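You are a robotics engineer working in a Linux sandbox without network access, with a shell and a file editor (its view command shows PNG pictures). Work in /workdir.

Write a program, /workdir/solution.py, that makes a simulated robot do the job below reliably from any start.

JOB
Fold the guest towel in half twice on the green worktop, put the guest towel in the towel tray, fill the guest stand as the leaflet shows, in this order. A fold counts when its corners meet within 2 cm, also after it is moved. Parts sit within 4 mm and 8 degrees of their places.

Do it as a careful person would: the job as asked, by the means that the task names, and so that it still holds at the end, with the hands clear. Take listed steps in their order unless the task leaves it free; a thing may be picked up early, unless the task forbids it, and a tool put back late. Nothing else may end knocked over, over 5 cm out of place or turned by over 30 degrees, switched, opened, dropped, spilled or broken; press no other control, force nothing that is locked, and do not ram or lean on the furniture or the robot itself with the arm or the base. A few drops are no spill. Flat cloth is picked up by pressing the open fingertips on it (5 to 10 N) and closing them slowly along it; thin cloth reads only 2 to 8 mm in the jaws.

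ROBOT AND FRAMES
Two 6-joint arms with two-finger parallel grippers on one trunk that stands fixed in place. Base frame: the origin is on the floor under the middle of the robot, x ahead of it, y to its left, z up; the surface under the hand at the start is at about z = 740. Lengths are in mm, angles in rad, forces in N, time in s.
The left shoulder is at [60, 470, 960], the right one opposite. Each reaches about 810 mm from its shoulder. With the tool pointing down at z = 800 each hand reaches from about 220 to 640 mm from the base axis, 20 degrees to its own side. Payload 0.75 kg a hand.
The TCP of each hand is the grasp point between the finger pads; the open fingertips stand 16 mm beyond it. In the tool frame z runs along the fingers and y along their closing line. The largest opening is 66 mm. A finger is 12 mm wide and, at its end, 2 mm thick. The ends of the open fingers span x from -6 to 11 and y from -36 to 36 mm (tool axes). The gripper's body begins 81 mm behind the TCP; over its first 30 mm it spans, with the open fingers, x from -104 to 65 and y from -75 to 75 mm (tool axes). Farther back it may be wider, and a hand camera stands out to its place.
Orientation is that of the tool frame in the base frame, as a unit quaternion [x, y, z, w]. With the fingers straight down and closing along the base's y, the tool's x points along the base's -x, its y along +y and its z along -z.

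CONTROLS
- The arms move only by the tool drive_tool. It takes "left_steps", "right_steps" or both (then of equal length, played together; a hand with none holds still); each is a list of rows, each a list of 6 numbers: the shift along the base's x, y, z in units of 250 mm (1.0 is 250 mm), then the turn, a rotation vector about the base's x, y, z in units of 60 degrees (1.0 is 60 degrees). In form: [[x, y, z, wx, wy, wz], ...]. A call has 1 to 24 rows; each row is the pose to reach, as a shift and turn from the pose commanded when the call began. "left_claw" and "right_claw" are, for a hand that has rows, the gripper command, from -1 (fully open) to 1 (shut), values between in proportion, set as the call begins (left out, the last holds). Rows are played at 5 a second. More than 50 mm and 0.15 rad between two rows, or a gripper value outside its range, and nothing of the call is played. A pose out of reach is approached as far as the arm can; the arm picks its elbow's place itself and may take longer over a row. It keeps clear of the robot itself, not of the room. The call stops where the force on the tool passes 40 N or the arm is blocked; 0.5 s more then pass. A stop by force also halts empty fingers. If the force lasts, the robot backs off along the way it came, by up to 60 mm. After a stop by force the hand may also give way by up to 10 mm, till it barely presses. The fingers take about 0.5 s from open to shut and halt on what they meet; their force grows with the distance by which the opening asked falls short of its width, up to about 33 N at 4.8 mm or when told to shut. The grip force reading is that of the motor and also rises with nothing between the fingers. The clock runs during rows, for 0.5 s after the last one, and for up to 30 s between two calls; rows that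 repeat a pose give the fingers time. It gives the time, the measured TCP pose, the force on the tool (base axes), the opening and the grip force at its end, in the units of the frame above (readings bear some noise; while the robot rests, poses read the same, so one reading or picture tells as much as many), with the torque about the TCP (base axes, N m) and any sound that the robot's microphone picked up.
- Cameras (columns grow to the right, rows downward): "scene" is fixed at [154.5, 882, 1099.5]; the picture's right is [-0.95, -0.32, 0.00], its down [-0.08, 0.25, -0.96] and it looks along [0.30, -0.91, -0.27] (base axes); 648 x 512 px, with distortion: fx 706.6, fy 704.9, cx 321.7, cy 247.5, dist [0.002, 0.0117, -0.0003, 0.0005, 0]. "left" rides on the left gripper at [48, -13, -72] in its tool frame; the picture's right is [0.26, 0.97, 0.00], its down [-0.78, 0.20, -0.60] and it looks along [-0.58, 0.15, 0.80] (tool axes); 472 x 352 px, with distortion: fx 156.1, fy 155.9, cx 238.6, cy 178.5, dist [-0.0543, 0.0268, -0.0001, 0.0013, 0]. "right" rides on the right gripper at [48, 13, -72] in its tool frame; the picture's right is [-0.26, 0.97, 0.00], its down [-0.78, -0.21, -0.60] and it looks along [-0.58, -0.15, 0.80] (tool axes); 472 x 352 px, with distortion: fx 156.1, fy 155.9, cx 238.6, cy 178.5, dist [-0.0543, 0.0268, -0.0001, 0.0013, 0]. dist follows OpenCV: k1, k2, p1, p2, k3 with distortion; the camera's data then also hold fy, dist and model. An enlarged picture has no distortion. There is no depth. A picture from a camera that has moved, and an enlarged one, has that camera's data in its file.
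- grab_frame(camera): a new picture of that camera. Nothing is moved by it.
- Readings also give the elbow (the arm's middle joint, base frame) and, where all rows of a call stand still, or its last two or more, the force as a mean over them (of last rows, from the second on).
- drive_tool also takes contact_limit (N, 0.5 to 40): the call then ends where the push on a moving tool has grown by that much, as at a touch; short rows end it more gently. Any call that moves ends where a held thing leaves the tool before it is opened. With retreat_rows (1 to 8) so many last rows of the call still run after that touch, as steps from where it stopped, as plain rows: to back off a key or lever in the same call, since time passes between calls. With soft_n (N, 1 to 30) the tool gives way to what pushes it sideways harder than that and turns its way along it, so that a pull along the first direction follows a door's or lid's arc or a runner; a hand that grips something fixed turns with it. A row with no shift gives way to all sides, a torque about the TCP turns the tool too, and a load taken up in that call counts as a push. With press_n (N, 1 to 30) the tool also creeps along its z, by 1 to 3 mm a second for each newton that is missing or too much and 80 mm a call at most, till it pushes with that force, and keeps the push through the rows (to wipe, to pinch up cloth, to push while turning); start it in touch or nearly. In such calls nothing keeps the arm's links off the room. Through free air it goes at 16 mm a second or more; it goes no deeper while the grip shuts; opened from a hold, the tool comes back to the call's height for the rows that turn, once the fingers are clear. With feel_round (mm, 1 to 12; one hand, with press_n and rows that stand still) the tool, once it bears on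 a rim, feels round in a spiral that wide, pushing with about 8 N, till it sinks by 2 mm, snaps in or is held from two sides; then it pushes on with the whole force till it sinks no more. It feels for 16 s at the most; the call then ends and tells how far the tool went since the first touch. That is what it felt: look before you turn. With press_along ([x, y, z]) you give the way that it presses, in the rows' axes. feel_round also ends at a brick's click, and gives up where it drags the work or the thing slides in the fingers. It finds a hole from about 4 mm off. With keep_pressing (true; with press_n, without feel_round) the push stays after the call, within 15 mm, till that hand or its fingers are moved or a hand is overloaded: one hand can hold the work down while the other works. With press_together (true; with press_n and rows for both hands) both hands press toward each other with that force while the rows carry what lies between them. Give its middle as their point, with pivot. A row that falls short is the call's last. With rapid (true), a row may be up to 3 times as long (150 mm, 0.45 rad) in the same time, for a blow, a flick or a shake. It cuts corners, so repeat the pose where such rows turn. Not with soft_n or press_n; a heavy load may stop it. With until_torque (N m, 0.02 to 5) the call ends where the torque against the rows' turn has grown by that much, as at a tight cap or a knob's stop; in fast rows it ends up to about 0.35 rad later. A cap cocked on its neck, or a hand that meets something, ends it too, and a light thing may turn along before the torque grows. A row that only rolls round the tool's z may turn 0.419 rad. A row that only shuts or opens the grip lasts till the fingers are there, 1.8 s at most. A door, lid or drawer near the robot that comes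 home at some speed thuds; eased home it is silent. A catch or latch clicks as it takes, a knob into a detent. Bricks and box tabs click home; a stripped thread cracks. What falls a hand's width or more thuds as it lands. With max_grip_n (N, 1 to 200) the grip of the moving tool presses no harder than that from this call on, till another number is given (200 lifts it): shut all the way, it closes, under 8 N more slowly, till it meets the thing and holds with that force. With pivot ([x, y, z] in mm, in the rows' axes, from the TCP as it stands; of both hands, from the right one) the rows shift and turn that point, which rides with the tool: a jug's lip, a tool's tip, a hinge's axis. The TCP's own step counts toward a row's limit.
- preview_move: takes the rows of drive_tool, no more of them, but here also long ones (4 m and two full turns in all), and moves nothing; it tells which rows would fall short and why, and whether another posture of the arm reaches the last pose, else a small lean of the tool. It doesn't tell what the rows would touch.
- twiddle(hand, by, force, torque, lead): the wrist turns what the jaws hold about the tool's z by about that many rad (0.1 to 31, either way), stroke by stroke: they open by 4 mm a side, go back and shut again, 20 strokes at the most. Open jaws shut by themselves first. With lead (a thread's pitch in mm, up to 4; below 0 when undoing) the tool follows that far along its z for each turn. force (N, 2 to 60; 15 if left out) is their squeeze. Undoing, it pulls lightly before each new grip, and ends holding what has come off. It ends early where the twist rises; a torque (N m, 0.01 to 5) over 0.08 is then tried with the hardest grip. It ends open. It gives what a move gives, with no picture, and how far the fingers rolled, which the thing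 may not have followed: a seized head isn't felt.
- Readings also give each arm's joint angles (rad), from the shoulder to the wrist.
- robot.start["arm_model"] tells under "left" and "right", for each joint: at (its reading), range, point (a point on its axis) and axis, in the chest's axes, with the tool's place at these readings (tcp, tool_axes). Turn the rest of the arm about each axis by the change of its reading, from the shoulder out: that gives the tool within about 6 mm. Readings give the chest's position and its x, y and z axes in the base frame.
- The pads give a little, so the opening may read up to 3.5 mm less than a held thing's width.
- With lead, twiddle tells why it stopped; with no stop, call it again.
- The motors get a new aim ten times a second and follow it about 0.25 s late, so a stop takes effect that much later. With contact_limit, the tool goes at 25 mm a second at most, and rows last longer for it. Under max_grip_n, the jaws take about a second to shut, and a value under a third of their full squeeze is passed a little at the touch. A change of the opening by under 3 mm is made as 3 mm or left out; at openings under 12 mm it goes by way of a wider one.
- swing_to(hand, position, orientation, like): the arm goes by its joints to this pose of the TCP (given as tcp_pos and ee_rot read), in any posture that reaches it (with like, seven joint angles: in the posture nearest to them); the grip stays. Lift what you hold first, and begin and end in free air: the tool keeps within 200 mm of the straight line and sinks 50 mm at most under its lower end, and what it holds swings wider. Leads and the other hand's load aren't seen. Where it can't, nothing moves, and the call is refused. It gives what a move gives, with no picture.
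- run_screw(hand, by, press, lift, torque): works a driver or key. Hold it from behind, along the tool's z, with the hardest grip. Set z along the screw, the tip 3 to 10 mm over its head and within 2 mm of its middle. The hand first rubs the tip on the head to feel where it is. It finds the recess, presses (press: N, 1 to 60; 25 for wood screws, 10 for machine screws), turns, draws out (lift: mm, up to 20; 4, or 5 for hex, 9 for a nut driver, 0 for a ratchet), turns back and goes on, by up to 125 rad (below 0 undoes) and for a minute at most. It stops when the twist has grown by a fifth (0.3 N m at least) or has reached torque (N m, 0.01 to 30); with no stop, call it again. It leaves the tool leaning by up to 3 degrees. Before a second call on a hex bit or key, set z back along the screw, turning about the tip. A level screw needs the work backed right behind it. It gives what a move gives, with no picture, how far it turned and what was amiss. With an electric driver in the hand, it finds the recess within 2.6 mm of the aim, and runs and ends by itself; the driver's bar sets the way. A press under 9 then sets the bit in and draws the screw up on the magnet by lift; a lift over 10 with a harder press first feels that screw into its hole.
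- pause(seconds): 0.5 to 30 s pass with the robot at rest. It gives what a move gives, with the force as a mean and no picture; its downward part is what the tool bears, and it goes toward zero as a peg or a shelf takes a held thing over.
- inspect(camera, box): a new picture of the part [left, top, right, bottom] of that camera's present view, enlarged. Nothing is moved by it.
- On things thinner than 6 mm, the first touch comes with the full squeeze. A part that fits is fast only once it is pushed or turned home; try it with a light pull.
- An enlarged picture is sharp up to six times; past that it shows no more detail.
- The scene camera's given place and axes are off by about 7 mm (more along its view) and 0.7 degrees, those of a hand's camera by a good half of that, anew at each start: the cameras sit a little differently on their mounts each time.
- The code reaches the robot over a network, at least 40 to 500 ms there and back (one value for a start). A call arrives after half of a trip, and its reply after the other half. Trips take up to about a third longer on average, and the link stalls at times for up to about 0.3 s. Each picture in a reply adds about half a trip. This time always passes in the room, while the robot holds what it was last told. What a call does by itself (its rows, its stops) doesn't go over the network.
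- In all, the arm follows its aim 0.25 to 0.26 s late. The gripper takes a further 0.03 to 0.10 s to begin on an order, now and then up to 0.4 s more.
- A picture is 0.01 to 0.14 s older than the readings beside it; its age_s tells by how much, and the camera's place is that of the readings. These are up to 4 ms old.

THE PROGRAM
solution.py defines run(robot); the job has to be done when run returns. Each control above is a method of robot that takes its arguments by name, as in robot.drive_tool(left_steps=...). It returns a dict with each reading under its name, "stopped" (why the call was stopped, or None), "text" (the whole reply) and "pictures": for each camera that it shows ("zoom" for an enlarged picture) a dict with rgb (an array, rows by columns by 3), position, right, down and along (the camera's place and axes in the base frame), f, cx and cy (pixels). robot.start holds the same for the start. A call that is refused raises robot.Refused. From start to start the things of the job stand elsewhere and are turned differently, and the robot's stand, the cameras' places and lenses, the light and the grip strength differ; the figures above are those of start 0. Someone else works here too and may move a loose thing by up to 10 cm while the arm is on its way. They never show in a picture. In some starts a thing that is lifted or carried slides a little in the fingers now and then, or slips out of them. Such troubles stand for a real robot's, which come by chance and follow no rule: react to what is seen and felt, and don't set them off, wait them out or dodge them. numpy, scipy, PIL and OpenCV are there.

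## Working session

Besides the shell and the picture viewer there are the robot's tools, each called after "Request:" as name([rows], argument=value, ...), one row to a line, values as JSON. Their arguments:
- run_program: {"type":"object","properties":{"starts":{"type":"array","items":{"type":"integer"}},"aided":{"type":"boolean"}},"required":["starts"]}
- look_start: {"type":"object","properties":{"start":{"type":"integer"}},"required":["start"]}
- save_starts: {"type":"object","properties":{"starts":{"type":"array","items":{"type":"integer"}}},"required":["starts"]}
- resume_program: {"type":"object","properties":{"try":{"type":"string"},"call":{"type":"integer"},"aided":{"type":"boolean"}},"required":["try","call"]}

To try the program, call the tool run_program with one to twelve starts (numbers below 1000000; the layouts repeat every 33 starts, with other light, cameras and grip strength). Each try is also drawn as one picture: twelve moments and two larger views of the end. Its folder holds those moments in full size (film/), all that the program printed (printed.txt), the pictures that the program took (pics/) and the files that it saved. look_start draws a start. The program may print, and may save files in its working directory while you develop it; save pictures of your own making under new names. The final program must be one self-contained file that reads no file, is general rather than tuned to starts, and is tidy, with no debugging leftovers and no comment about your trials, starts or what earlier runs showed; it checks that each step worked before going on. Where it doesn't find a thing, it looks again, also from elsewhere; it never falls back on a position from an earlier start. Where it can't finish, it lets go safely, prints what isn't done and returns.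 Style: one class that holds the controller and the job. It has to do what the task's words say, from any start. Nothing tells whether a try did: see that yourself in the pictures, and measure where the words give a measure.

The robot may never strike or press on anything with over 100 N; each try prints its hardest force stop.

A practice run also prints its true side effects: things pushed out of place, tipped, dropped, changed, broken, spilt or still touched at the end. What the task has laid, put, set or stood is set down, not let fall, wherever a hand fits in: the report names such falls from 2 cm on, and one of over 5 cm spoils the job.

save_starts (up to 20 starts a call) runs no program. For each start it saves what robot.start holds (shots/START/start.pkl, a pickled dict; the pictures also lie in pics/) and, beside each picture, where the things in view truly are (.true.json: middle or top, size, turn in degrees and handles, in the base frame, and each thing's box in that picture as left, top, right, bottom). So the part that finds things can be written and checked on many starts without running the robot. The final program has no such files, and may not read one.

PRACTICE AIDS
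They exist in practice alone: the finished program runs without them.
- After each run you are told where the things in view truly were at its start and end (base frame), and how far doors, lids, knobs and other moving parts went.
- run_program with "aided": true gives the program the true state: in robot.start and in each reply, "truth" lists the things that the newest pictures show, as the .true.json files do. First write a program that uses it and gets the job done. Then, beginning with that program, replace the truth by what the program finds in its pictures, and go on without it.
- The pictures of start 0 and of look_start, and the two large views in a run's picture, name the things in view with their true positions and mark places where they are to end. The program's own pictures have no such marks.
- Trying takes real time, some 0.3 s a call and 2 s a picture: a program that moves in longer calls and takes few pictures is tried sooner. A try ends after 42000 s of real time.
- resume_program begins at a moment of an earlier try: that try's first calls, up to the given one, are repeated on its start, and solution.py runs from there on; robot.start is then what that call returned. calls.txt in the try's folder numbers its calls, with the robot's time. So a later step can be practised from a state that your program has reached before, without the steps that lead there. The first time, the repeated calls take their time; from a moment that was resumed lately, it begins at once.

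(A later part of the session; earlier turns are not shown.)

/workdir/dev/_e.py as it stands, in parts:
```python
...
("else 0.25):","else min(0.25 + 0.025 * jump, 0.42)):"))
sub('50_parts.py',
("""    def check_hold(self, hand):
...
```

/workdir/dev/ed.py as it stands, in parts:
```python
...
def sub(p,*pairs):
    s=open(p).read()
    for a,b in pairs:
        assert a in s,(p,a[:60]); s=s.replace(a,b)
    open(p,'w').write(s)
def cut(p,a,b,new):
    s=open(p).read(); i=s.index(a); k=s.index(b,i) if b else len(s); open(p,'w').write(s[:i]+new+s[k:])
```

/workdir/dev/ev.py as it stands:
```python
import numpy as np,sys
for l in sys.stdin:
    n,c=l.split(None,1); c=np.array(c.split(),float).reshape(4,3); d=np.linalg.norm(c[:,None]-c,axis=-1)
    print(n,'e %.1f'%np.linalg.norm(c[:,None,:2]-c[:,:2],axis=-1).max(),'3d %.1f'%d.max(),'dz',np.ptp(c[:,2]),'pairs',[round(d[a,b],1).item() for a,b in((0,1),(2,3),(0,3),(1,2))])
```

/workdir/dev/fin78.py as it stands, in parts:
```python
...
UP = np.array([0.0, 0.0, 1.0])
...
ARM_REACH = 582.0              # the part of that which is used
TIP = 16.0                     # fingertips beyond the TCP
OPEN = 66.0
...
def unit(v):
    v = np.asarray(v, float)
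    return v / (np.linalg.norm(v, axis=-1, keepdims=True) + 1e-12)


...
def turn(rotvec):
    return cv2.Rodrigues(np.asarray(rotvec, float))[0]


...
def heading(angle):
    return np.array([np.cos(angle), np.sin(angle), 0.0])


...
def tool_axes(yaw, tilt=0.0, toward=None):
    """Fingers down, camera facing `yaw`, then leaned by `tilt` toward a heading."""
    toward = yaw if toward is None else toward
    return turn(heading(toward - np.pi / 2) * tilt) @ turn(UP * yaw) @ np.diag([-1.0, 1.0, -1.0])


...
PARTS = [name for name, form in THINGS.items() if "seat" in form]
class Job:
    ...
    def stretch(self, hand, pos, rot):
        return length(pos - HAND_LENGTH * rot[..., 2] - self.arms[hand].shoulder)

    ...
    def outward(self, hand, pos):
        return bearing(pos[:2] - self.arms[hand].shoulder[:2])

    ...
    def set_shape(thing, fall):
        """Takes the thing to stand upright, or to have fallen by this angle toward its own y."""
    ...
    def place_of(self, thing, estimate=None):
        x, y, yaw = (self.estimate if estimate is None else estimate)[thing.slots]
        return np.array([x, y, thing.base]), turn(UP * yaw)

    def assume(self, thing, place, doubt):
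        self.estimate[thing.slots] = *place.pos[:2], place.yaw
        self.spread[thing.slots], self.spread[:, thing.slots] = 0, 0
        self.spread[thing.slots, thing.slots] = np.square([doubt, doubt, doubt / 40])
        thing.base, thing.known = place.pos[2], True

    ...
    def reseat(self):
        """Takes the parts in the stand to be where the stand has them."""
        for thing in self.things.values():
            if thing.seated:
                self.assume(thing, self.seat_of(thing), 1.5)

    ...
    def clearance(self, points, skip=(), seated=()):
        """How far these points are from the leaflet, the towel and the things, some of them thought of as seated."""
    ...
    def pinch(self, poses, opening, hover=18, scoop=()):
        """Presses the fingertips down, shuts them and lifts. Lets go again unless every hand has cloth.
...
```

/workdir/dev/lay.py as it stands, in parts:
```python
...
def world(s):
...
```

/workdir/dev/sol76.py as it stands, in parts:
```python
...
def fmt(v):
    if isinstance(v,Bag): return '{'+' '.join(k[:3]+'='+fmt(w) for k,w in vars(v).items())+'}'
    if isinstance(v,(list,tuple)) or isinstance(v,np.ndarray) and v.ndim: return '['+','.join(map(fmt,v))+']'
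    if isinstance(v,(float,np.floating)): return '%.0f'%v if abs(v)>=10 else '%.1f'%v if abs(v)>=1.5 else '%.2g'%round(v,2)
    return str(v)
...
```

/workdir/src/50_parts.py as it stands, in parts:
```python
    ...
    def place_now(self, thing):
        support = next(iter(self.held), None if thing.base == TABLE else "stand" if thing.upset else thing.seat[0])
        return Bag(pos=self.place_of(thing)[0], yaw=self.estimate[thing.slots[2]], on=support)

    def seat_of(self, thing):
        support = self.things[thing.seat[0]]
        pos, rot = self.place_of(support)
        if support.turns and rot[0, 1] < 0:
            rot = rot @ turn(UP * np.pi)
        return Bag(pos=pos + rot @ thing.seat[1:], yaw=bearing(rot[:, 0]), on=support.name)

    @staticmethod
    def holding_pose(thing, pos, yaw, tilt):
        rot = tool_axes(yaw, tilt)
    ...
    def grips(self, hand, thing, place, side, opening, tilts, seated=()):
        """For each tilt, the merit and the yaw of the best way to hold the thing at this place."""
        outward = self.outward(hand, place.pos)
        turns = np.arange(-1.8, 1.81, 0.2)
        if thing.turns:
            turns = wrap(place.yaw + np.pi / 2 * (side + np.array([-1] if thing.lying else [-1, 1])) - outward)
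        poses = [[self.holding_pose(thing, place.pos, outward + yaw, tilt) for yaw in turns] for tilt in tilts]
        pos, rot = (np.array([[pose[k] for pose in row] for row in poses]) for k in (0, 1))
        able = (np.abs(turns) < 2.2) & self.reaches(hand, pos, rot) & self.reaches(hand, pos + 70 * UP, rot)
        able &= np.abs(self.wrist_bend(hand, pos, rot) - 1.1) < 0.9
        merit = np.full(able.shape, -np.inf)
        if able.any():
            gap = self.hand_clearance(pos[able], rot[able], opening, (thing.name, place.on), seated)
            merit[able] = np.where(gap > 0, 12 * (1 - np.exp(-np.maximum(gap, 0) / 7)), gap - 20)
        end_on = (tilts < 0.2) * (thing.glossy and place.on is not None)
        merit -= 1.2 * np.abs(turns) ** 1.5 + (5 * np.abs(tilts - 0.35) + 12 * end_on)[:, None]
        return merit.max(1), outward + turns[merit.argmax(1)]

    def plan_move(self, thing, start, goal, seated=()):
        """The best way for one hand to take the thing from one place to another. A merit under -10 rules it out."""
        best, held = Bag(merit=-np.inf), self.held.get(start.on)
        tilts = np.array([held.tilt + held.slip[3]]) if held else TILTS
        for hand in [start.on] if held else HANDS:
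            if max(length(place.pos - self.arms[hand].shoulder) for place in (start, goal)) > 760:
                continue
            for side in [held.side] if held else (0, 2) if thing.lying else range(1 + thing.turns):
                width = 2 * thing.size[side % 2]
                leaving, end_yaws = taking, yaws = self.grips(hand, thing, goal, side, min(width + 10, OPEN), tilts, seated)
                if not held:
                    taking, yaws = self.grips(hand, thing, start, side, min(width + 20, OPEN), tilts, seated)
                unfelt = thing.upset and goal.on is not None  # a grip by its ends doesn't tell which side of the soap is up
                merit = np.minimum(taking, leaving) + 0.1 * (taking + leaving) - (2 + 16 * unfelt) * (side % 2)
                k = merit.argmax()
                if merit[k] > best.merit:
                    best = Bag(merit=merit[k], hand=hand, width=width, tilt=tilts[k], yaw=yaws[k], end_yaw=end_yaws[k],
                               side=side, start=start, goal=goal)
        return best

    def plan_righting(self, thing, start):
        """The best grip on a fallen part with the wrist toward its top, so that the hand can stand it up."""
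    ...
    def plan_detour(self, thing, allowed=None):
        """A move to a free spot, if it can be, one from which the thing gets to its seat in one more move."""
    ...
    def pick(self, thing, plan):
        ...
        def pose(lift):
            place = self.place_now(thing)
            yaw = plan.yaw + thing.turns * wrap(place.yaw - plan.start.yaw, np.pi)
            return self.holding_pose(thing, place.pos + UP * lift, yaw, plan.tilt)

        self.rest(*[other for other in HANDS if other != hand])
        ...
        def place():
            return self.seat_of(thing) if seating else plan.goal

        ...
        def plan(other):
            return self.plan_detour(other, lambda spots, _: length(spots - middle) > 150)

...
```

View /workdir/runs/078_start334/film.png

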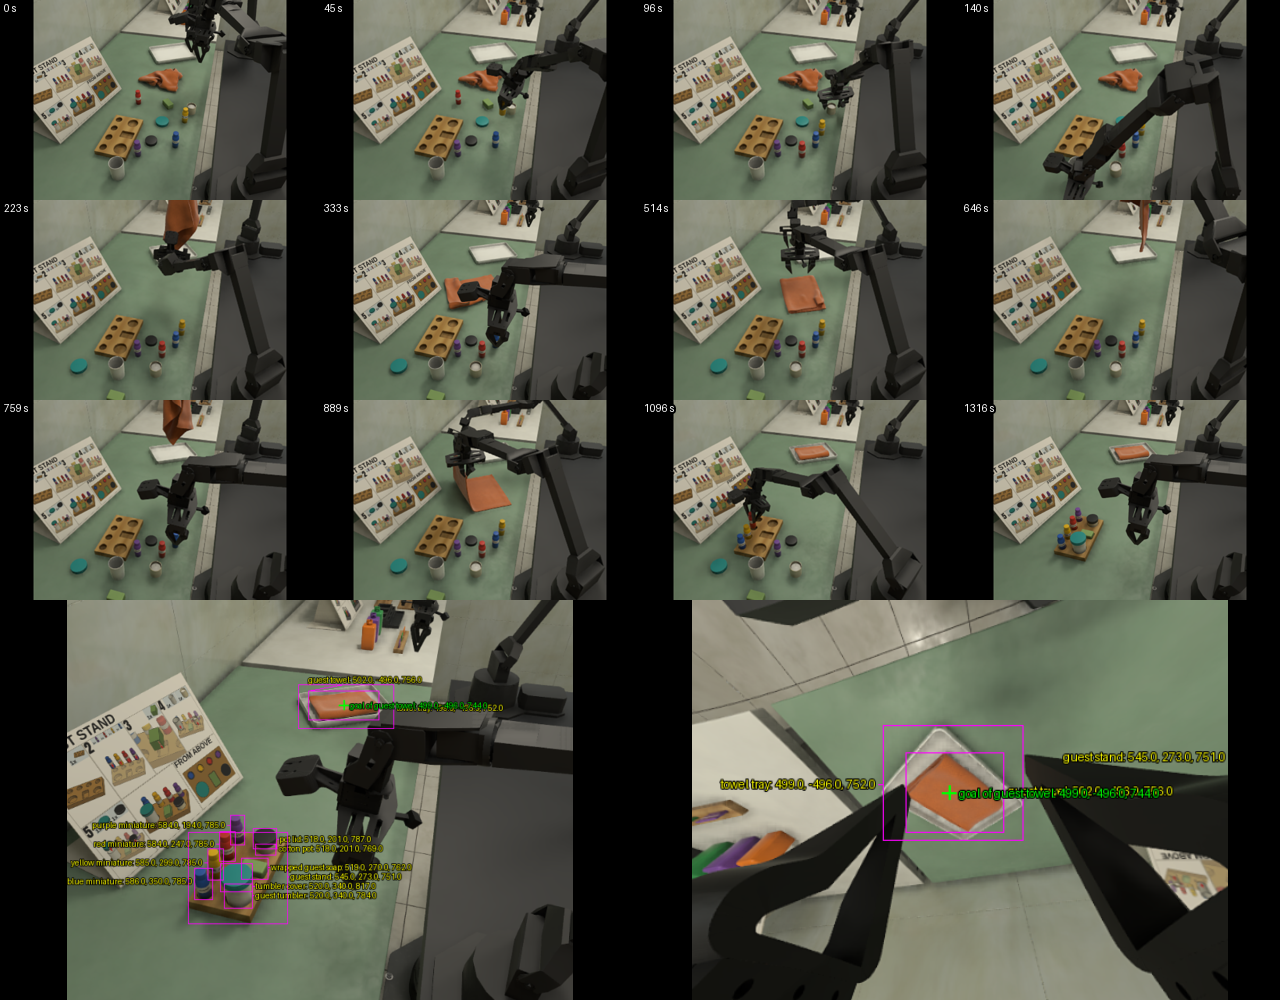

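Request:
run_program(starts=[342,343,344,345,346,347,348,349,350,351,352,353])

```text
start 342: the program ran to its end; ended at 786 s after 489 calls; force stops 0; side effects: none; picture: runs/079_start342/film.png
truly, at the start (base frame, mm): guest towel middle [522.0, -143.0, 764.0], its own corners [[445.0, -191.0, 743.0], [547.0, -199.0, 743.0], [674.0, -144.0, 743.0], [441.0, -168.0, 782.0]], 23% lying open; green worktop top [618.0, -61.0, 740.0], turned -86.0 degrees; towel tray top [570.0, -503.0, 744.0], turned -91.0 degrees; cotton pot middle [407.0, 178.0, 761.0], turned 84.0 degrees; guest tumbler middle [348.0, 439.0, 776.0], turned 110.0 degrees; wrapped guest soap middle [516.0, -10.0, 754.0], turned -125.0 degrees; blue miniature middle [521.0, 139.0, 777.0], turned -39.0 degrees; yellow miniature middle [358.0, 352.0, 777.0], turned -67.0 degrees; red miniature middle [517.0, 62.0, 777.0], turned -172.0 degrees; purple miniature middle [313.0, 272.0, 777.0], turned -44.0 degrees; pot lid middle [357.0, 53.0, 747.0], turned 145.0 degrees; tumbler cover middle [399.0, 272.0, 747.0], turned 10.0 degrees; guest stand middle [534.0, 279.0, 751.0], turned -86.0 degrees
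truly, at the end (base frame, mm): guest towel middle [568.0, -510.0, 756.0], its own corners [[467.0, -559.0, 764.0], [467.0, -559.0, 747.0], [466.0, -571.0, 753.0], [466.0, -567.0, 759.0]], 26% lying open; green worktop top [618.0, -61.0, 740.0], turned -86.0 degrees; towel tray top [570.0, -503.0, 744.0], turned -91.0 degrees; cotton pot middle [517.0, 203.0, 769.0], turned 50.0 degrees; guest tumbler middle [506.0, 343.0, 784.0], turned 89.0 degrees; wrapped guest soap middle [511.0, 271.0, 762.0], turned -85.0 degrees; blue miniature middle [571.0, 357.0, 785.0], turned 11.0 degrees; yellow miniature middle [575.0, 306.0, 785.0], turned -6.0 degrees; red miniature middle [579.0, 254.0, 785.0], turned -129.0 degrees; purple miniature middle [583.0, 202.0, 785.0], turned -91.0 degrees; pot lid middle [517.0, 202.0, 787.0], turned 124.0 degrees; tumbler cover middle [506.0, 344.0, 817.0], turned 28.0 degrees; towel tray middle [570.0, -503.0, 752.0], turned -91.0 degrees; guest stand middle [538.0, 277.0, 751.0], turned -86.0 degrees
Trying again: stopped in row 5 (left hand): the held thing left the tool; the commanded pose is now the measured one
The job is done.

start 343: the program ran to its end; ended at 731 s after 480 calls; force stops 0; side effects: none; picture: runs/079_start343/film.png
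truly, at the start (base frame, mm): guest towel middle [526.0, -65.0, 764.0], its own corners [[439.0, -71.0, 743.0], [530.0, -128.0, 743.0], [669.0, -106.0, 743.0], [451.0, -52.0, 793.0]], 22% lying open; green worktop top [635.0, -12.0, 740.0], turned -84.0 degrees; towel tray top [533.0, -426.0, 744.0], turned -75.0 degrees; cotton pot middle [420.0, 552.0, 761.0], turned 41.0 degrees; guest tumbler middle [337.0, 380.0, 776.0], turned 130.0 degrees; wrapped guest soap middle [498.0, 28.0, 754.0], turned -79.0 degrees; blue miniature middle [501.0, 521.0, 777.0], turned -132.0 degrees; yellow miniature middle [560.0, 64.0, 777.0], turned -8.0 degrees; red miniature middle [433.0, 347.0, 777.0], turned -16.0 degrees; purple miniature middle [347.0, 543.0, 777.0], turned 172.0 degrees; pot lid middle [400.0, 184.0, 747.0], turned 20.0 degrees; tumbler cover middle [352.0, 18.0, 747.0], turned 141.0 degrees; guest stand middle [540.0, 325.0, 751.0], turned -84.0 degrees
truly, at the end (base frame, mm): guest towel middle [532.0, -436.0, 755.0], its own corners [[449.0, -508.0, 765.0], [448.0, -517.0, 747.0], [449.0, -522.0, 752.0], [452.0, -522.0, 758.0]], 27% lying open; green worktop top [635.0, -12.0, 740.0], turned -84.0 degrees; towel tray top [533.0, -426.0, 744.0], turned -75.0 degrees; cotton pot middle [523.0, 250.0, 769.0], turned -19.0 degrees; guest tumbler middle [509.0, 389.0, 784.0], turned 132.0 degrees; wrapped guest soap middle [516.0, 317.0, 762.0], turned -84.0 degrees; blue miniature middle [573.0, 406.0, 785.0], turned -145.0 degrees; yellow miniature middle [579.0, 355.0, 785.0], turned 65.0 degrees; red miniature middle [584.0, 303.0, 785.0], turned 111.0 degrees; purple miniature middle [590.0, 251.0, 785.0], turned -109.0 degrees; pot lid middle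 [522.0, 250.0, 787.0], turned 36.0 degrees; tumbler cover middle [510.0, 389.0, 817.0], turned -160.0 degrees; towel tray middle [533.0, -426.0, 752.0], turned -75.0 degrees; guest stand middle [542.0, 325.0, 751.0], turned -84.0 degrees
Trying again: the tumbler has been moved
Trying again: the pot lid has turned in the fingers
The job is done.

start 344: the program ran to its end; ended at 745 s after 514 calls; force stops 0; side effects: none; picture: runs/079_start344/film.png
truly, at the start (base frame, mm): guest towel middle [505.0, -153.0, 764.0], its own corners [[419.0, -134.0, 743.0], [492.0, -215.0, 743.0], [624.0, -237.0, 743.0], [432.0, -121.0, 789.0]], 23% lying open; green worktop top [624.0, -47.0, 740.0], turned -94.0 degrees; towel tray top [473.0, -384.0, 744.0], turned -85.0 degrees; cotton pot middle [448.0, 397.0, 761.0], turned 57.0 degrees; guest tumbler middle [327.0, 248.0, 776.0], turned 176.0 degrees; wrapped guest soap middle [587.0, 59.0, 754.0], turned -108.0 degrees; blue miniature middle [494.0, 144.0, 777.0], turned -106.0 degrees; yellow miniature middle [327.0, 153.0, 777.0], turned -177.0 degrees; red miniature middle [327.0, 425.0, 777.0], turned 93.0 degrees; purple miniature middle [408.0, 302.0, 777.0], turned 169.0 degrees; pot lid middle [420.0, 128.0, 747.0], turned -172.0 degrees; tumbler cover middle [427.0, 223.0, 747.0], turned -85.0 degrees; guest stand middle [587.0, 301.0, 751.0], turned -94.0 degrees; towel tray middle [473.0, -384.0, 752.0], turned -85.0 degrees
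truly, at the end (base frame, mm): guest towel middle [470.0, -384.0, 755.0], its own corners [[388.0, -453.0, 769.0], [381.0, -458.0, 747.0], [381.0, -458.0, 753.0], [386.0, -468.0, 760.0]], 27% lying open; green worktop top [624.0, -47.0, 740.0], turned -94.0 degrees; towel tray top [473.0, -384.0, 744.0], turned -85.0 degrees; cotton pot middle [555.0, 231.0, 769.0], turned 43.0 degrees; guest tumbler middle [565.0, 369.0, 784.0], turned -155.0 degrees; wrapped guest soap middle [560.0, 299.0, 762.0], turned -94.0 degrees; blue miniature middle [631.0, 376.0, 785.0], turned -55.0 degrees; yellow miniature middle [628.0, 324.0, 785.0], turned -108.0 degrees; red miniature middle [623.0, 273.0, 785.0], turned -174.0 degrees; purple miniature middle [620.0, 221.0, 785.0], turned -98.0 degrees; pot lid middle [555.0, 231.0, 787.0], turned -164.0 degrees; tumbler cover middle [564.0, 369.0, 817.0], turned -63.0 degrees; towel tray middle [473.0, -384.0, 752.0], turned -85.0 degrees; guest stand middle [586.0, 301.0, 751.0], turned -94.0 degrees
Trying again: the tumbler cover has turned in the fingers
Trying again: the pot lid has turned in the fingers
The job is done.

start 345: the program ran to its end; ended at 1341 s after 695 calls; force stops 0; side effects: none; picture: runs/079_start345/film.png
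truly, at the start (base frame, mm): guest towel middle [465.0, -126.0, 761.0], its own corners [[384.0, -141.0, 743.0], [479.0, -196.0, 744.0], [592.0, -187.0, 743.0], [387.0, -112.0, 786.0]], 26% lying open; green worktop top [552.0, -39.0, 740.0], turned -87.0 degrees; towel tray top [513.0, -457.0, 744.0], turned -116.0 degrees; cotton pot middle [281.0, 520.0, 761.0], turned -73.0 degrees; guest tumbler middle [374.0, 479.0, 776.0], turned -99.0 degrees; wrapped guest soap middle [444.0, 63.0, 754.0], turned 85.0 degrees; blue miniature middle [261.0, 110.0, 777.0], turned 145.0 degrees; yellow miniature middle [496.0, 485.0, 777.0], turned -25.0 degrees; red miniature middle [283.0, 169.0, 777.0], turned 124.0 degrees; purple miniature middle [272.0, 342.0, 777.0], turned -156.0 degrees; pot lid middle [271.0, 249.0, 747.0], turned 38.0 degrees; tumbler cover middle [338.0, 51.0, 747.0], turned -78.0 degrees; guest stand middle [473.0, 302.0, 751.0], turned -87.0 degrees; leaflet middle [713.0, 290.0, 873.0], turned -72.0 degrees
truly, at the end (base frame, mm): guest towel middle [508.0, -464.0, 756.0], its own corners [[390.0, -471.0, 752.0], [389.0, -469.0, 762.0], [397.0, -458.0, 767.0], [397.0, -464.0, 747.0]], 27% lying open; green worktop top [552.0, -39.0, 740.0], turned -87.0 degrees; towel tray top [513.0, -457.0, 744.0], turned -116.0 degrees; cotton pot middle [452.0, 228.0, 769.0], turned -82.0 degrees; guest tumbler middle [446.0, 367.0, 784.0], turned -116.0 degrees; wrapped guest soap middle [449.0, 297.0, 762.0], turned 93.0 degrees; blue miniature middle [511.0, 381.0, 785.0], turned -86.0 degrees; yellow miniature middle [514.0, 329.0, 785.0], turned 35.0 degrees; red miniature middle [516.0, 277.0, 785.0], turned -126.0 degrees; purple miniature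 middle [519.0, 226.0, 785.0], turned -16.0 degrees; pot lid middle [453.0, 227.0, 787.0], turned 7.0 degrees; tumbler cover middle [445.0, 367.0, 817.0], turned -83.0 degrees; guest stand middle [475.0, 301.0, 751.0], turned -87.0 degrees; towel tray middle [513.0, -457.0, 752.0], turned -116.0 degrees
Mishap: the towel's corners don't meet
The job is done.

start 346: the program ran to its end; ended at 924 s after 501 calls; force stops 0; side effects: none; picture: runs/079_start346/film.png
truly, at the start (base frame, mm): guest towel middle [438.0, -134.0, 763.0], its own corners [[367.0, -145.0, 743.0], [453.0, -197.0, 743.0], [588.0, -155.0, 743.0], [362.0, -130.0, 798.0]], 24% lying open; green worktop top [596.0, -40.0, 740.0], turned -85.0 degrees; towel tray top [528.0, -316.0, 744.0], turned -61.0 degrees; cotton pot middle [272.0, 243.0, 761.0], turned 170.0 degrees; guest tumbler middle [397.0, 102.0, 776.0], turned -1.0 degrees; wrapped guest soap middle [470.0, 88.0, 754.0], turned 9.0 degrees; blue miniature middle [424.0, 459.0, 777.0], turned -171.0 degrees; yellow miniature middle [419.0, 510.0, 777.0], turned -125.0 degrees; red miniature middle [356.0, 329.0, 777.0], turned 113.0 degrees; purple miniature middle [587.0, 69.0, 777.0], turned -65.0 degrees; pot lid middle [381.0, 173.0, 747.0], turned 91.0 degrees; tumbler cover middle [326.0, -32.0, 747.0], turned 53.0 degrees; guest stand middle [506.0, 299.0, 751.0], turned -85.0 degrees
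truly, at the end (base frame, mm): guest towel middle [535.0, -320.0, 756.0], its own corners [[472.0, -412.0, 764.0], [470.0, -411.0, 747.0], [477.0, -424.0, 750.0], [473.0, -422.0, 759.0]], 27% lying open; green worktop top [596.0, -40.0, 740.0], turned -85.0 degrees; towel tray top [528.0, -316.0, 744.0], turned -61.0 degrees; cotton pot middle [489.0, 222.0, 769.0], turned -150.0 degrees; guest tumbler middle [476.0, 361.0, 784.0], turned 21.0 degrees; wrapped guest soap middle [483.0, 289.0, 762.0], turned 95.0 degrees; blue miniature middle [541.0, 377.0, 785.0], turned 123.0 degrees; yellow miniature middle [546.0, 325.0, 785.0], turned -58.0 degrees; red miniature middle [550.0, 273.0, 785.0], turned 174.0 degrees; purple miniature middle [554.0, 222.0, 785.0], turned 71.0 degrees; pot lid middle [489.0, 221.0, 787.0], turned 13.0 degrees; tumbler cover middle [477.0, 361.0, 817.0], turned 66.0 degrees; guest stand middle [509.0, 296.0, 751.0], turned -85.0 degrees; towel tray middle [528.0, -316.0, 752.0], turned -61.0 degrees
Trying again: the tumbler cover has turned in the fingers
The job is done.

start 347: the program ran to its end; ended at 742 s after 396 calls; force stops 0; side effects: none; picture: runs/079_start347/film.png
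truly, at the start (base frame, mm): guest towel middle [473.0, -161.0, 763.0], its own corners [[386.0, -155.0, 743.0], [470.0, -223.0, 743.0], [599.0, -227.0, 743.0], [398.0, -152.0, 798.0]], 23% lying open; green worktop top [611.0, -89.0, 740.0], turned -91.0 degrees; towel tray top [478.0, -468.0, 744.0], turned -110.0 degrees; cotton pot middle [317.0, 242.0, 761.0], turned 180.0 degrees; guest tumbler middle [326.0, 418.0, 776.0], turned 129.0 degrees; wrapped guest soap middle [597.0, 68.0, 754.0], turned -24.0 degrees; blue miniature middle [412.0, -27.0, 777.0], turned 78.0 degrees; yellow miniature middle [423.0, 170.0, 777.0], turned 129.0 degrees; red miniature middle [419.0, 423.0, 777.0], turned -94.0 degrees; purple miniature middle [510.0, 101.0, 777.0], turned 24.0 degrees; pot lid middle [440.0, 336.0, 747.0], turned 100.0 degrees; tumbler cover middle [350.0, 52.0, 747.0], turned 175.0 degrees; guest stand middle [556.0, 257.0, 751.0], turned -91.0 degrees; leaflet middle [745.0, 50.0, 873.0], turned -92.0 degrees
truly, at the end (base frame, mm): guest towel middle [471.0, -468.0, 755.0], its own corners [[361.0, -491.0, 766.0], [362.0, -494.0, 747.0], [359.0, -499.0, 752.0], [357.0, -507.0, 757.0]], 27% lying open; green worktop top [611.0, -89.0, 740.0], turned -91.0 degrees; towel tray top [478.0, -468.0, 744.0], turned -110.0 degrees; cotton pot middle [317.0, 242.0, 761.0], turned 180.0 degrees; guest tumbler middle [326.0, 418.0, 776.0], turned 129.0 degrees; wrapped guest soap middle [339.0, 72.0, 754.0], turned -93.0 degrees; blue miniature middle [598.0, 333.0, 785.0], turned 96.0 degrees; yellow miniature middle [597.0, 281.0, 785.0], turned -131.0 degrees; red miniature middle [596.0, 230.0, 785.0], turned 26.0 degrees; purple miniature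 middle [579.0, 105.0, 753.0], turned -32.0 degrees; tumbler cover middle [296.0, 159.0, 747.0], turned -177.0 degrees; towel tray middle [478.0, -468.0, 752.0], turned -110.0 degrees; guest stand middle [557.0, 256.0, 751.0], turned -91.0 degrees
Trying again: stopped in row 6 (left hand): the held thing left the tool; the commanded pose is now the measured one
Mishap: there is no way to move the purple miniature
Mishap: there is no way to move the purple miniature
Mishap: there is no way to move the purple miniature
Mishap: there is no way to move the purple miniature
Mishap: there is no way to move the purple miniature
Mishap: there is no way to move the purple miniature
Not done: filling the stand

start 348: the program ran to its end; ended at 1588 s after 881 calls; force stops 0; side effects: none; picture: runs/079_start348/film.png
truly, at the start (base frame, mm): guest towel middle [505.0, -383.0, 763.0], its own corners [[414.0, -363.0, 743.0], [517.0, -442.0, 762.0], [642.0, -469.0, 756.0], [414.0, -387.0, 763.0]], 25% lying open; green worktop top [597.0, -287.0, 740.0], turned -91.0 degrees; towel tray top [435.0, -548.0, 744.0], turned -91.0 degrees; cotton pot middle [407.0, -106.0, 761.0], turned -113.0 degrees; guest tumbler middle [384.0, 33.0, 776.0], turned -74.0 degrees; wrapped guest soap middle [584.0, -112.0, 754.0], turned 93.0 degrees; yellow miniature middle [285.0, 278.0, 777.0], turned -123.0 degrees; red miniature middle [332.0, -107.0, 777.0], turned -37.0 degrees; purple miniature middle [395.0, -38.0, 777.0], turned 57.0 degrees; pot lid middle [592.0, -274.0, 747.0], turned 130.0 degrees; tumbler cover middle [329.0, -253.0, 747.0], turned -75.0 degrees; guest stand middle [540.0, 59.0, 751.0], turned -91.0 degrees; towel tray middle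 [435.0, -548.0, 752.0], turned -91.0 degrees
truly, at the end (base frame, mm): guest towel middle [440.0, -551.0, 756.0], its own corners [[340.0, -607.0, 768.0], [338.0, -598.0, 747.0], [341.0, -610.0, 755.0], [341.0, -611.0, 761.0]], 26% lying open; green worktop top [597.0, -287.0, 740.0], turned -91.0 degrees; towel tray top [435.0, -548.0, 744.0], turned -91.0 degrees; cotton pot middle [516.0, -15.0, 769.0], turned -105.0 degrees; guest tumbler middle [515.0, 124.0, 784.0], turned -42.0 degrees; wrapped guest soap middle [515.0, 53.0, 762.0], turned -90.0 degrees; blue miniature middle [580.0, 135.0, 785.0], turned 162.0 degrees; yellow miniature middle [581.0, 83.0, 785.0], turned -17.0 degrees; red miniature middle [581.0, 31.0, 785.0], turned -86.0 degrees; purple miniature middle [581.0, -21.0, 785.0], turned 87.0 degrees; pot lid middle [516.0, -16.0, 787.0], turned 167.0 degrees; tumbler cover middle [515.0, 123.0, 817.0], turned -72.0 degrees; towel tray middle [435.0, -548.0, 752.0], turned -91.0 degrees
Mishap: the towel's hem doesn't lie flat
Mishap: the towel's hem doesn't lie flat
Mishap: the towel's hem doesn't lie flat
Trying again: the stand wasn't where it had been
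The job is done.

start 349: the program ran to its end; ended at 862 s after 610 calls; force stops 0; side effects: none; picture: runs/079_start349/film.png
truly, at the start (base frame, mm): guest towel middle [454.0, -265.0, 764.0], its own corners [[374.0, -274.0, 743.0], [462.0, -324.0, 743.0], [597.0, -309.0, 743.0], [380.0, -255.0, 794.0]], 22% lying open; green worktop top [582.0, -181.0, 740.0], turned -91.0 degrees; towel tray top [430.0, -609.0, 744.0], turned -65.0 degrees; cotton pot middle [328.0, 240.0, 761.0], turned -129.0 degrees; guest tumbler middle [281.0, -13.0, 776.0], turned 155.0 degrees; wrapped guest soap middle [405.0, -41.0, 754.0], turned -149.0 degrees; blue miniature middle [545.0, 343.0, 777.0], turned -140.0 degrees; yellow miniature middle [432.0, 352.0, 777.0], turned 82.0 degrees; red miniature middle [466.0, 29.0, 777.0], turned -9.0 degrees; purple miniature middle [400.0, 225.0, 777.0], turned -31.0 degrees; pot lid middle [363.0, 147.0, 747.0], turned 172.0 degrees; tumbler cover middle [509.0, -51.0, 747.0], turned -125.0 degrees; guest stand middle [527.0, 165.0, 751.0], turned -91.0 degrees; leaflet middle [724.0, 5.0, 873.0], turned -85.0 degrees; towel tray middle [430.0, -609.0, 752.0], turned -65.0 degrees
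truly, at the end (base frame, mm): guest towel middle [430.0, -609.0, 755.0], its own corners [[362.0, -698.0, 770.0], [366.0, -702.0, 747.0], [370.0, -706.0, 752.0], [368.0, -711.0, 760.0]], 26% lying open; green worktop top [582.0, -181.0, 740.0], turned -91.0 degrees; towel tray top [430.0, -609.0, 744.0], turned -65.0 degrees; cotton pot middle [498.0, 96.0, 769.0], turned -115.0 degrees; guest tumbler middle [502.0, 236.0, 784.0], turned -169.0 degrees; wrapped guest soap middle [500.0, 164.0, 762.0], turned -91.0 degrees; blue miniature middle [567.0, 245.0, 785.0], turned 176.0 degrees; yellow miniature middle [566.0, 193.0, 785.0], turned -164.0 degrees; red miniature middle [564.0, 140.0, 785.0], turned -64.0 degrees; purple miniature middle [563.0, 89.0, 785.0], turned 116.0 degrees; pot lid middle [498.0, 97.0, 787.0], turned -173.0 degrees; tumbler cover middle [501.0, 236.0, 817.0], turned 132.0 degrees; towel tray middle [430.0, -609.0, 752.0], turned -65.0 degrees; guest stand middle [526.0, 168.0, 751.0], turned -91.0 degrees
Trying again: the cotton pot doesn't go into its place
The job is done.

start 350: the program ran to its end; ended at 943 s after 575 calls; force stops 0; side effects: none; picture: runs/079_start350/film.png
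truly, at the start (base frame, mm): guest towel middle [469.0, -204.0, 764.0], its own corners [[388.0, -224.0, 743.0], [489.0, -262.0, 743.0], [616.0, -225.0, 743.0], [389.0, -213.0, 785.0]], 24% lying open; green worktop top [620.0, -96.0, 740.0], turned -88.0 degrees; towel tray top [458.0, -529.0, 744.0], turned -60.0 degrees; cotton pot middle [438.0, 123.0, 761.0], turned 90.0 degrees; guest tumbler middle [415.0, 489.0, 776.0], turned 128.0 degrees; wrapped guest soap middle [497.0, -18.0, 754.0], turned 111.0 degrees; blue miniature middle [581.0, 95.0, 777.0], turned 58.0 degrees; yellow miniature middle [301.0, 198.0, 777.0], turned 155.0 degrees; red miniature middle [587.0, -28.0, 777.0], turned 24.0 degrees; purple miniature middle [507.0, 394.0, 777.0], turned -176.0 degrees; pot lid middle [313.0, -21.0, 747.0], turned -16.0 degrees; tumbler cover middle [395.0, 7.0, 747.0], turned -88.0 degrees; guest stand middle [546.0, 247.0, 751.0], turned -88.0 degrees; towel tray middle [458.0, -529.0, 752.0], turned -60.0 degrees
truly, at the end (base frame, mm): guest towel middle [460.0, -532.0, 755.0], its own corners [[404.0, -625.0, 765.0], [403.0, -634.0, 747.0], [405.0, -638.0, 752.0], [410.0, -637.0, 758.0]], 27% lying open; green worktop top [620.0, -96.0, 740.0], turned -88.0 degrees; towel tray top [458.0, -529.0, 744.0], turned -60.0 degrees; cotton pot middle [526.0, 173.0, 769.0], turned 20.0 degrees; guest tumbler middle [521.0, 312.0, 784.0], turned 107.0 degrees; wrapped guest soap middle [523.0, 240.0, 762.0], turned 93.0 degrees; blue miniature middle [585.0, 326.0, 785.0], turned 130.0 degrees; yellow miniature middle [588.0, 274.0, 785.0], turned -119.0 degrees; red miniature middle [590.0, 222.0, 785.0], turned -170.0 degrees; purple miniature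 middle [592.0, 169.0, 785.0], turned 104.0 degrees; pot lid middle [526.0, 173.0, 787.0], turned 59.0 degrees; tumbler cover middle [521.0, 312.0, 817.0], turned -42.0 degrees; towel tray middle [458.0, -529.0, 752.0], turned -60.0 degrees; guest stand middle [549.0, 246.0, 751.0], turned -87.0 degrees
Trying again: the tumbler cover wasn't where it had been
The job is done.

start 351: the program ran to its end; ended at 759 s after 494 calls; force stops 0; side effects: none; picture: runs/079_start351/film.png
truly, at the start (base frame, mm): guest towel middle [515.0, -156.0, 763.0], its own corners [[428.0, -161.0, 743.0], [521.0, -216.0, 743.0], [655.0, -197.0, 743.0], [439.0, -146.0, 794.0]], 23% lying open; green worktop top [636.0, -122.0, 740.0], turned -84.0 degrees; towel tray top [535.0, -450.0, 744.0], turned -95.0 degrees; cotton pot middle [395.0, 297.0, 761.0], turned 123.0 degrees; guest tumbler middle [475.0, 426.0, 776.0], turned -58.0 degrees; wrapped guest soap middle [372.0, -82.0, 754.0], turned 73.0 degrees; blue miniature middle [517.0, 60.0, 777.0], turned -42.0 degrees; yellow miniature middle [262.0, 292.0, 777.0], turned 66.0 degrees; red miniature middle [457.0, 32.0, 777.0], turned 169.0 degrees; purple miniature middle [333.0, 371.0, 777.0], turned -130.0 degrees; pot lid middle [348.0, 124.0, 747.0], turned -101.0 degrees; tumbler cover middle [334.0, 5.0, 747.0], turned -52.0 degrees; guest stand middle [539.0, 215.0, 751.0], turned -84.0 degrees
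truly, at the end (base frame, mm): guest towel middle [536.0, -455.0, 756.0], its own corners [[431.0, -496.0, 765.0], [435.0, -499.0, 747.0], [434.0, -510.0, 752.0], [428.0, -506.0, 758.0]], 27% lying open; green worktop top [636.0, -122.0, 740.0], turned -84.0 degrees; towel tray top [535.0, -450.0, 744.0], turned -95.0 degrees; cotton pot middle [522.0, 140.0, 769.0], turned 103.0 degrees; guest tumbler middle [506.0, 278.0, 784.0], turned -76.0 degrees; wrapped guest soap middle [514.0, 208.0, 762.0], turned 96.0 degrees; blue miniature middle [571.0, 296.0, 785.0], turned -30.0 degrees; yellow miniature middle [576.0, 245.0, 785.0], turned -152.0 degrees; red miniature middle [582.0, 193.0, 785.0], turned 142.0 degrees; purple miniature middle [587.0, 142.0, 785.0], turned -143.0 degrees; pot lid middle [522.0, 139.0, 787.0], turned -56.0 degrees; tumbler cover middle [506.0, 278.0, 817.0], turned -73.0 degrees; towel tray middle [535.0, -450.0, 752.0], turned -95.0 degrees; guest stand middle [540.0, 215.0, 751.0], turned -84.0 degrees
The job is done.

start 352: the program ran to its end; ended at 849 s after 486 calls; force stops 0; side effects: none; picture: runs/079_start352/film.png
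truly, at the start (base frame, mm): guest towel middle [554.0, -132.0, 763.0], its own corners [[465.0, -115.0, 743.0], [542.0, -193.0, 743.0], [678.0, -213.0, 743.0], [486.0, -97.0, 793.0]], 23% lying open; green worktop top [624.0, -76.0, 740.0], turned -92.0 degrees; towel tray top [551.0, -359.0, 744.0], turned -106.0 degrees; cotton pot middle [370.0, 375.0, 761.0], turned -173.0 degrees; guest tumbler middle [583.0, 463.0, 776.0], turned -114.0 degrees; wrapped guest soap middle [379.0, -13.0, 754.0], turned 127.0 degrees; blue miniature middle [562.0, 58.0, 777.0], turned 40.0 degrees; yellow miniature middle [436.0, 280.0, 777.0], turned -137.0 degrees; red miniature middle [442.0, 355.0, 777.0], turned 14.0 degrees; purple miniature middle [303.0, 103.0, 777.0], turned 53.0 degrees; pot lid middle [411.0, 156.0, 747.0], turned 170.0 degrees; tumbler cover middle [312.0, 211.0, 747.0], turned -9.0 degrees; guest stand middle [574.0, 271.0, 751.0], turned -92.0 degrees
truly, at the end (base frame, mm): guest towel middle [551.0, -367.0, 755.0], its own corners [[441.0, -383.0, 766.0], [444.0, -396.0, 747.0], [441.0, -397.0, 753.0], [436.0, -401.0, 759.0]], 27% lying open; green worktop top [624.0, -76.0, 740.0], turned -92.0 degrees; towel tray top [551.0, -359.0, 744.0], turned -106.0 degrees; cotton pot middle [546.0, 197.0, 769.0], turned 118.0 degrees; guest tumbler middle [549.0, 336.0, 784.0], turned -126.0 degrees; wrapped guest soap middle [547.0, 265.0, 762.0], turned 89.0 degrees; blue miniature middle [614.0, 345.0, 785.0], turned 76.0 degrees; yellow miniature middle [613.0, 294.0, 785.0], turned -73.0 degrees; red miniature middle [612.0, 242.0, 785.0], turned 43.0 degrees; purple miniature middle [611.0, 190.0, 785.0], turned 163.0 degrees; pot lid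 middle [547.0, 197.0, 787.0], turned 45.0 degrees; tumbler cover middle [549.0, 337.0, 817.0], turned -12.0 degrees; towel tray middle [551.0, -359.0, 752.0], turned -106.0 degrees; guest stand middle [573.0, 268.0, 751.0], turned -91.0 degrees
Trying again: the stand wasn't where it had been
The job is done.

start 353: the program ran to its end; ended at 797 s after 563 calls; force stops 0; side effects: none; picture: runs/079_start353/film.png
truly, at the start (base frame, mm): guest towel middle [444.0, -161.0, 764.0], its own corners [[362.0, -134.0, 743.0], [428.0, -222.0, 743.0], [550.0, -260.0, 743.0], [375.0, -118.0, 787.0]], 23% lying open; green worktop top [583.0, -62.0, 740.0], turned -90.0 degrees; towel tray top [451.0, -480.0, 744.0], turned -59.0 degrees; cotton pot middle [447.0, 467.0, 761.0], turned -105.0 degrees; guest tumbler middle [285.0, 275.0, 776.0], turned 76.0 degrees; wrapped guest soap middle [439.0, 62.0, 754.0], turned -52.0 degrees; blue miniature middle [481.0, 125.0, 777.0], turned -104.0 degrees; yellow miniature middle [617.0, 145.0, 777.0], turned -107.0 degrees; red miniature middle [584.0, 84.0, 777.0], turned 73.0 degrees; purple miniature middle [347.0, 320.0, 777.0], turned 98.0 degrees; pot lid middle [357.0, 171.0, 747.0], turned -113.0 degrees; tumbler cover middle [343.0, 3.0, 747.0], turned 16.0 degrees; guest stand middle [525.0, 284.0, 751.0], turned -90.0 degrees
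truly, at the end (base frame, mm): guest towel middle [454.0, -493.0, 755.0], its own corners [[390.0, -580.0, 767.0], [392.0, -591.0, 747.0], [394.0, -594.0, 753.0], [396.0, -595.0, 759.0]], 26% lying open; green worktop top [583.0, -62.0, 740.0], turned -90.0 degrees; towel tray top [451.0, -480.0, 744.0], turned -59.0 degrees; cotton pot middle [503.0, 212.0, 769.0], turned -154.0 degrees; guest tumbler middle [505.0, 351.0, 784.0], turned 128.0 degrees; wrapped guest soap middle [504.0, 279.0, 762.0], turned -90.0 degrees; blue miniature middle [570.0, 361.0, 785.0], turned -77.0 degrees; yellow miniature middle [570.0, 309.0, 785.0], turned -25.0 degrees; red miniature middle [570.0, 258.0, 785.0], turned 157.0 degrees; purple miniature middle [569.0, 205.0, 785.0], turned -90.0 degrees; pot lid middle [503.0, 211.0, 787.0], turned -99.0 degrees; tumbler cover middle [505.0, 350.0, 817.0], turned 3.0 degrees; towel tray middle [451.0, -480.0, 752.0], turned -59.0 degrees; guest stand middle [530.0, 284.0, 751.0], turned -90.0 degrees
Trying again: stopped in row 5 (left hand): the held thing left the tool; the commanded pose is now the measured one
Trying again: the pot lid doesn't go into its place
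The job is done.
```

```bash
cd /workdir/dev; python3 ev.py <<'E' | cut -c1-28 | paste - - - -
342 467 -559 764 467 -559 747 466 -571 753 466 -567 759
343 449 -508 765 448 -517 747 449 -522 752 452 -522 758
344 388 -453 769 381 -458 747 381 -458 753 386 -468 760
345 390 -471 752 389 -469 762 397 -458 767 397 -464 747
346 472 -412 764 470 -411 747 477 -424 750 473 -422 759
347 361 -491 766 362 -494 747 359 -499 752 357 -507 757
348 340 -607 768 338 -598 747 341 -610 755 341 -611 761
349 362 -698 770 366 -702 747 370 -706 752 368 -711 760
350 404 -625 765 403 -634 747 405 -638 752 410 -637 758
351 431 -496 765 435 -499 747 434 -510 752 428 -506 758
352 441 -383 766 444 -396 747 441 -397 753 436 -401 759
353 390 -580 767 392 -591 747 394 -594 753 396 -595 759
E
ls ../runs/079_start347/pics | grep png | tail -14 | tr '\n' ' '; cat lay.py; python3 - <<'E'
import cv2,glob,numpy as np
f=sorted(glob.glob('/workdir/runs/079_start347/pics/*.png'))[-6:-3]
cv2.imwrite('/workdir/view/b.png',np.hstack([cv2.imread(a) for a in f]))
E
```

```text
342 e 12.0 3d 17.0 dz 17.0 p	343 e 14.3 3d 20.1 dz 18.0 p	344 e 15.1 3d 23.6 dz 22.0 p	345 e 14.8 3d 21.0 dz 20.0 p
346 e 14.8 3d 19.1 dz 17.0 p	347 e 16.5 3d 19.3 dz 19.0 p	348 e 13.3 3d 22.9 dz 21.0 p	349 e 14.3 3d 23.7 dz 23.0 p
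350 e 13.4 3d 20.1 dz 18.0 p	351 e 14.3 3d 19.3 dz 18.0 p	352 e 18.7 3d 23.2 dz 19.0 p	353 e 16.2 3d 22.9 dz 20.0 p
408_scene.png 409_left.png 410_right.png 412_left.png 413_right.png 415_left.png 416_right.png 418_left.png 419_right.png 422_left.png 424_left.png 433_left.png 435_left.png 442_left.png """bench and parking plans on all layouts from the truth"""
import ov,h,u,numpy as np,cv2,sys,pickle,time
import os; S=ov.load(os.environ.get('SOL','/workdir/solution.py')); ims=[]
def world(s):
    j=S.Job(h.Proxy(None,'29_14')); T=u.truth0(s)
    for n,t in j.things.items():
        tt=T.get(h.NAME.get(n,n))
        if tt: j.assume(t,S.Bag(pos=S.at(tt.get('centre',tt.get('top')),740),yaw=np.radians(tt['yaw'])),1)
    P=lambda p:S.paint(S.MAP_SHAPE,[S.to_cells(p)[:,::-1]])
    w=T.get('green worktop') or dict(top=[602,-197],size=[1320,730],yaw=-90); top=P(u.rect(w['top'],w['size'],w['yaw'],740)); leaf=np.zeros(S.MAP_SHAPE,bool)
    l=T.get('leaflet'); c=l['centre'] if l else np.array(T['guest stand']['centre'])+[200,-100,0]
    leaf=(S.MAP_POINTS[...,0]>c[0]-65)&(abs(S.MAP_POINTS[...,1]-c[1])<150)
    t=T['guest towel']
    j.ground=S.Bag(margin=S.ndimage.distance_transform_edt(np.pad(top&~leaf,1))[1:-1,1:-1]*2,towel=P(np.array(t['corners']+t['own_corners'])),leaflet=S.ndimage.maximum_filter(np.cumsum(leaf,0)*4,(13,15)).clip(0,270))
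    return j
if __name__=='__main__':
  for s in range(33):
    j=world(s); t0=time.time(); j.bench=j.choose_bench(); out=[]
    def bring(t,done,choose):
        for k in range(3):
            if done(): return
            p=choose()
            if p.merit<-10: out.append(t.name+' FAIL'); t.known=False; return
            j.assume(t,p.goal,1); out.append('%s%s%d%s'%(t.name[:3],p.hand[0].upper(),p.merit,'' if p.goal.pos[1]>j.bench.middle[1] else '*'))
    j.bring=bring; j.clear_bench(); print(s,S.fmt(j.bench),' '.join(out),'%.0fs'%(time.time()-t0))
```

View /workdir/view/b.png

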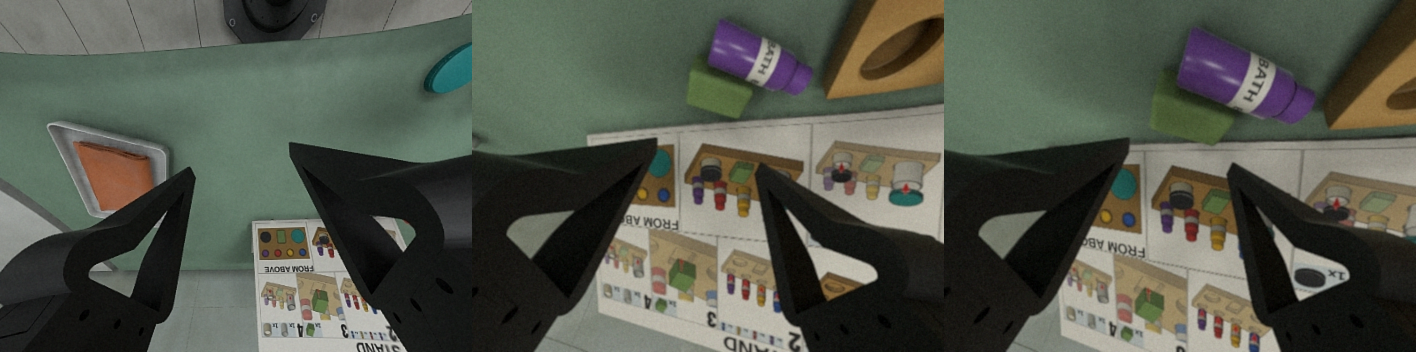

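```bash
cd /workdir/dev; cat > e.py <<'E'
from ed import *
cut('50_parts.py','''    @staticmethod
    def holding_pose''','''        outward = self.outward(hand, place.pos)''','''    def holding_pose(self, hand, thing, pos, yaw, tilt, taking=True):
        """The tool's pose on a part. To take one that lies flat, it leans round it as far as the arm needs."""
        sense = np.sign(np.sin(self.outward(hand, pos) - yaw))
        for roll in np.arange(0, 0.41, 0.1) if taking and thing.fall == np.pi / 2 else [0.0]:
            rot = turn(heading(yaw) * roll * sense) @ tool_axes(yaw, tilt)
            tcp = pos + UP * (thing.pinch[0] + 5 * roll) + (thing.pinch[1] - TIP) * rot[:, 2]
            if self.stretch(hand, tcp, rot) < ARM_REACH - 5:
                break
        return tcp, rot

    def grips(self, hand, thing, place, side, taking, tilts, seated=()):
        """For each tilt, the merit and the yaw of the best way to take the thing from this place, or to leave it there."""
        opening = min(2 * thing.size[side % 2] + (20 if taking else 10), OPEN)
''')
sub('50_parts.py',
('self.holding_pose(thing, place.pos, outward + yaw, tilt)','self.holding_pose(hand, thing, place.pos, outward + yaw, tilt, taking)'),
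('side, min(width + 10, OPEN), tilts','side, False, tilts'),
('side, min(width + 20, OPEN), tilts','side, True, tilts'),
('''            return self.holding_pose(thing, place.pos + UP * lift, yaw, plan.tilt)
''','''            pos, rot = self.holding_pose(hand, thing, place.pos, yaw, plan.tilt)
            return pos + UP * lift, rot
'''))
E
python3 e.py; ./final.sh; cat > mc.py <<'E'
import lay,numpy as np,sys
S=lay.S; rng=np.random.default_rng(1); n=0; bad=[]
def can(j,t):
    st=j.place_now(t)
    return max(j.grips(h,t,st,s,True if 'taking' in j.grips.__code__.co_varnames else 2*t.size[0]+20,S.TILTS)[0].max() for h in S.HANDS for s in(0,2))>-8 or j.plan_righting(t,st).merit>-5
j=lay.world(17); t=j.things['purple miniature']; j.things['soap'].known=False
for m in S.PARTS[:3]: j.things[m].seated=True
j.reseat(); j.set_shape(t,np.pi/2); j.assume(t,S.Bag(pos=np.array([580,113,740.]),yaw=-0.2),1); print('347:',S.fmt(j.plan_detour(t)))
for s in range(33):
    j=lay.world(s)
    for m in S.PARTS[4:]: j.things[m].known=False
    P={m:j.place_of(j.things[m])[0] for m in S.PARTS[:4] if j.things[m].known}
    for m in S.PARTS[:4]: j.things[m].known=False
    for m in P:
        t=j.things[m]; j.set_shape(t,np.pi/2)
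        for k in range(6):
            p=P[m]+np.r_[rng.normal(0,35,2),0]+25*S.unit((j.seat_of(t).pos-P[m])*[1,1,0]); y=rng.uniform(-3.14,3.14); t.known=False
            if j.clearance(p+8*S.UP+np.outer((20,0,-35),S.heading(y+1.57)),['towel']).min()<12: continue
            j.assume(t,S.Bag(pos=p,yaw=y),1); n+=1
            if not can(j,t): bad.append((s,*p[:2].astype(int).tolist(),round(y,1),int(j.clearance(p+8*S.UP,[m,'towel']))))
        j.set_shape(t,0.); t.seated=True; j.reseat()
print(len(bad),n,'clear of things:',sum(b[-1]>32 for b in bad),str([b for b in bad if b[-1]>32][:14]).replace(' ',''))
E
SOL=fin78.py python3 mc.py > /tmp/a.txt & python3 mc.py; wait; cut -c1-60 /tmp/a.txt
```

```text
Traceback (most recent call last):
  File "/workdir/dev/mc.py", line 8, in <module>
    j.reseat(); j.set_shape(t,np.pi/2); j.assume(t,S.Bag(pos=np.array([580,113,740.]),yaw=-0.2),1); print('347:',S.fmt(j.plan_detour(t)))
                                                                                                                 ^^^^^
AttributeError: module 'sol' has no attribute 'fmt'
Traceback (most recent call last):
  File "/workdir/dev/mc.py", line 8, in <module>
    j.reseat(); j.set_shape(t,np.pi/2); j.assume(t,S.Bag(pos=np.array([580,113,740.]),yaw=-0.2),1); print('347:',S.fmt(j.plan_detour(t)))
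                                                                                                                 ^^^^^
AttributeError: module 'sol' has no attribute 'fmt'
```

```bash
cd /workdir/dev; diff -rq ../src ../src78; grep -c "taking" ../solution.py; sed -i "s/S.fmt(j.plan_detour(t))/round(j.plan_detour(t).merit,1),round(j.plan_righting(t,j.place_now(t)).merit,1)/" mc.py; SOL=fin78.py timeout 550 python3 mc.py > /tmp/a.txt & timeout 550 python3 mc.py; wait; cut -c1-60 /tmp/a.txt
```

```text
Files ../src/50_parts.py and ../src78/50_parts.py differ
8
347: 9.8 -24.9
18 664 clear of things: 8 [(2,403,30,-1.6,224),(4,608,-12,0.1,180),(11,607,278,-1.2,52),(15,228,133,2.8,196),(15,250,110,3.1,185),(20,613,26,2.4,118),(24,645,73,-0.3,101),(31,232,141,0.1,259)]
347: -inf -inf
40 664 clear of things: 29 [(2,403,30,-1.6,224),(4,552,84,2.
```

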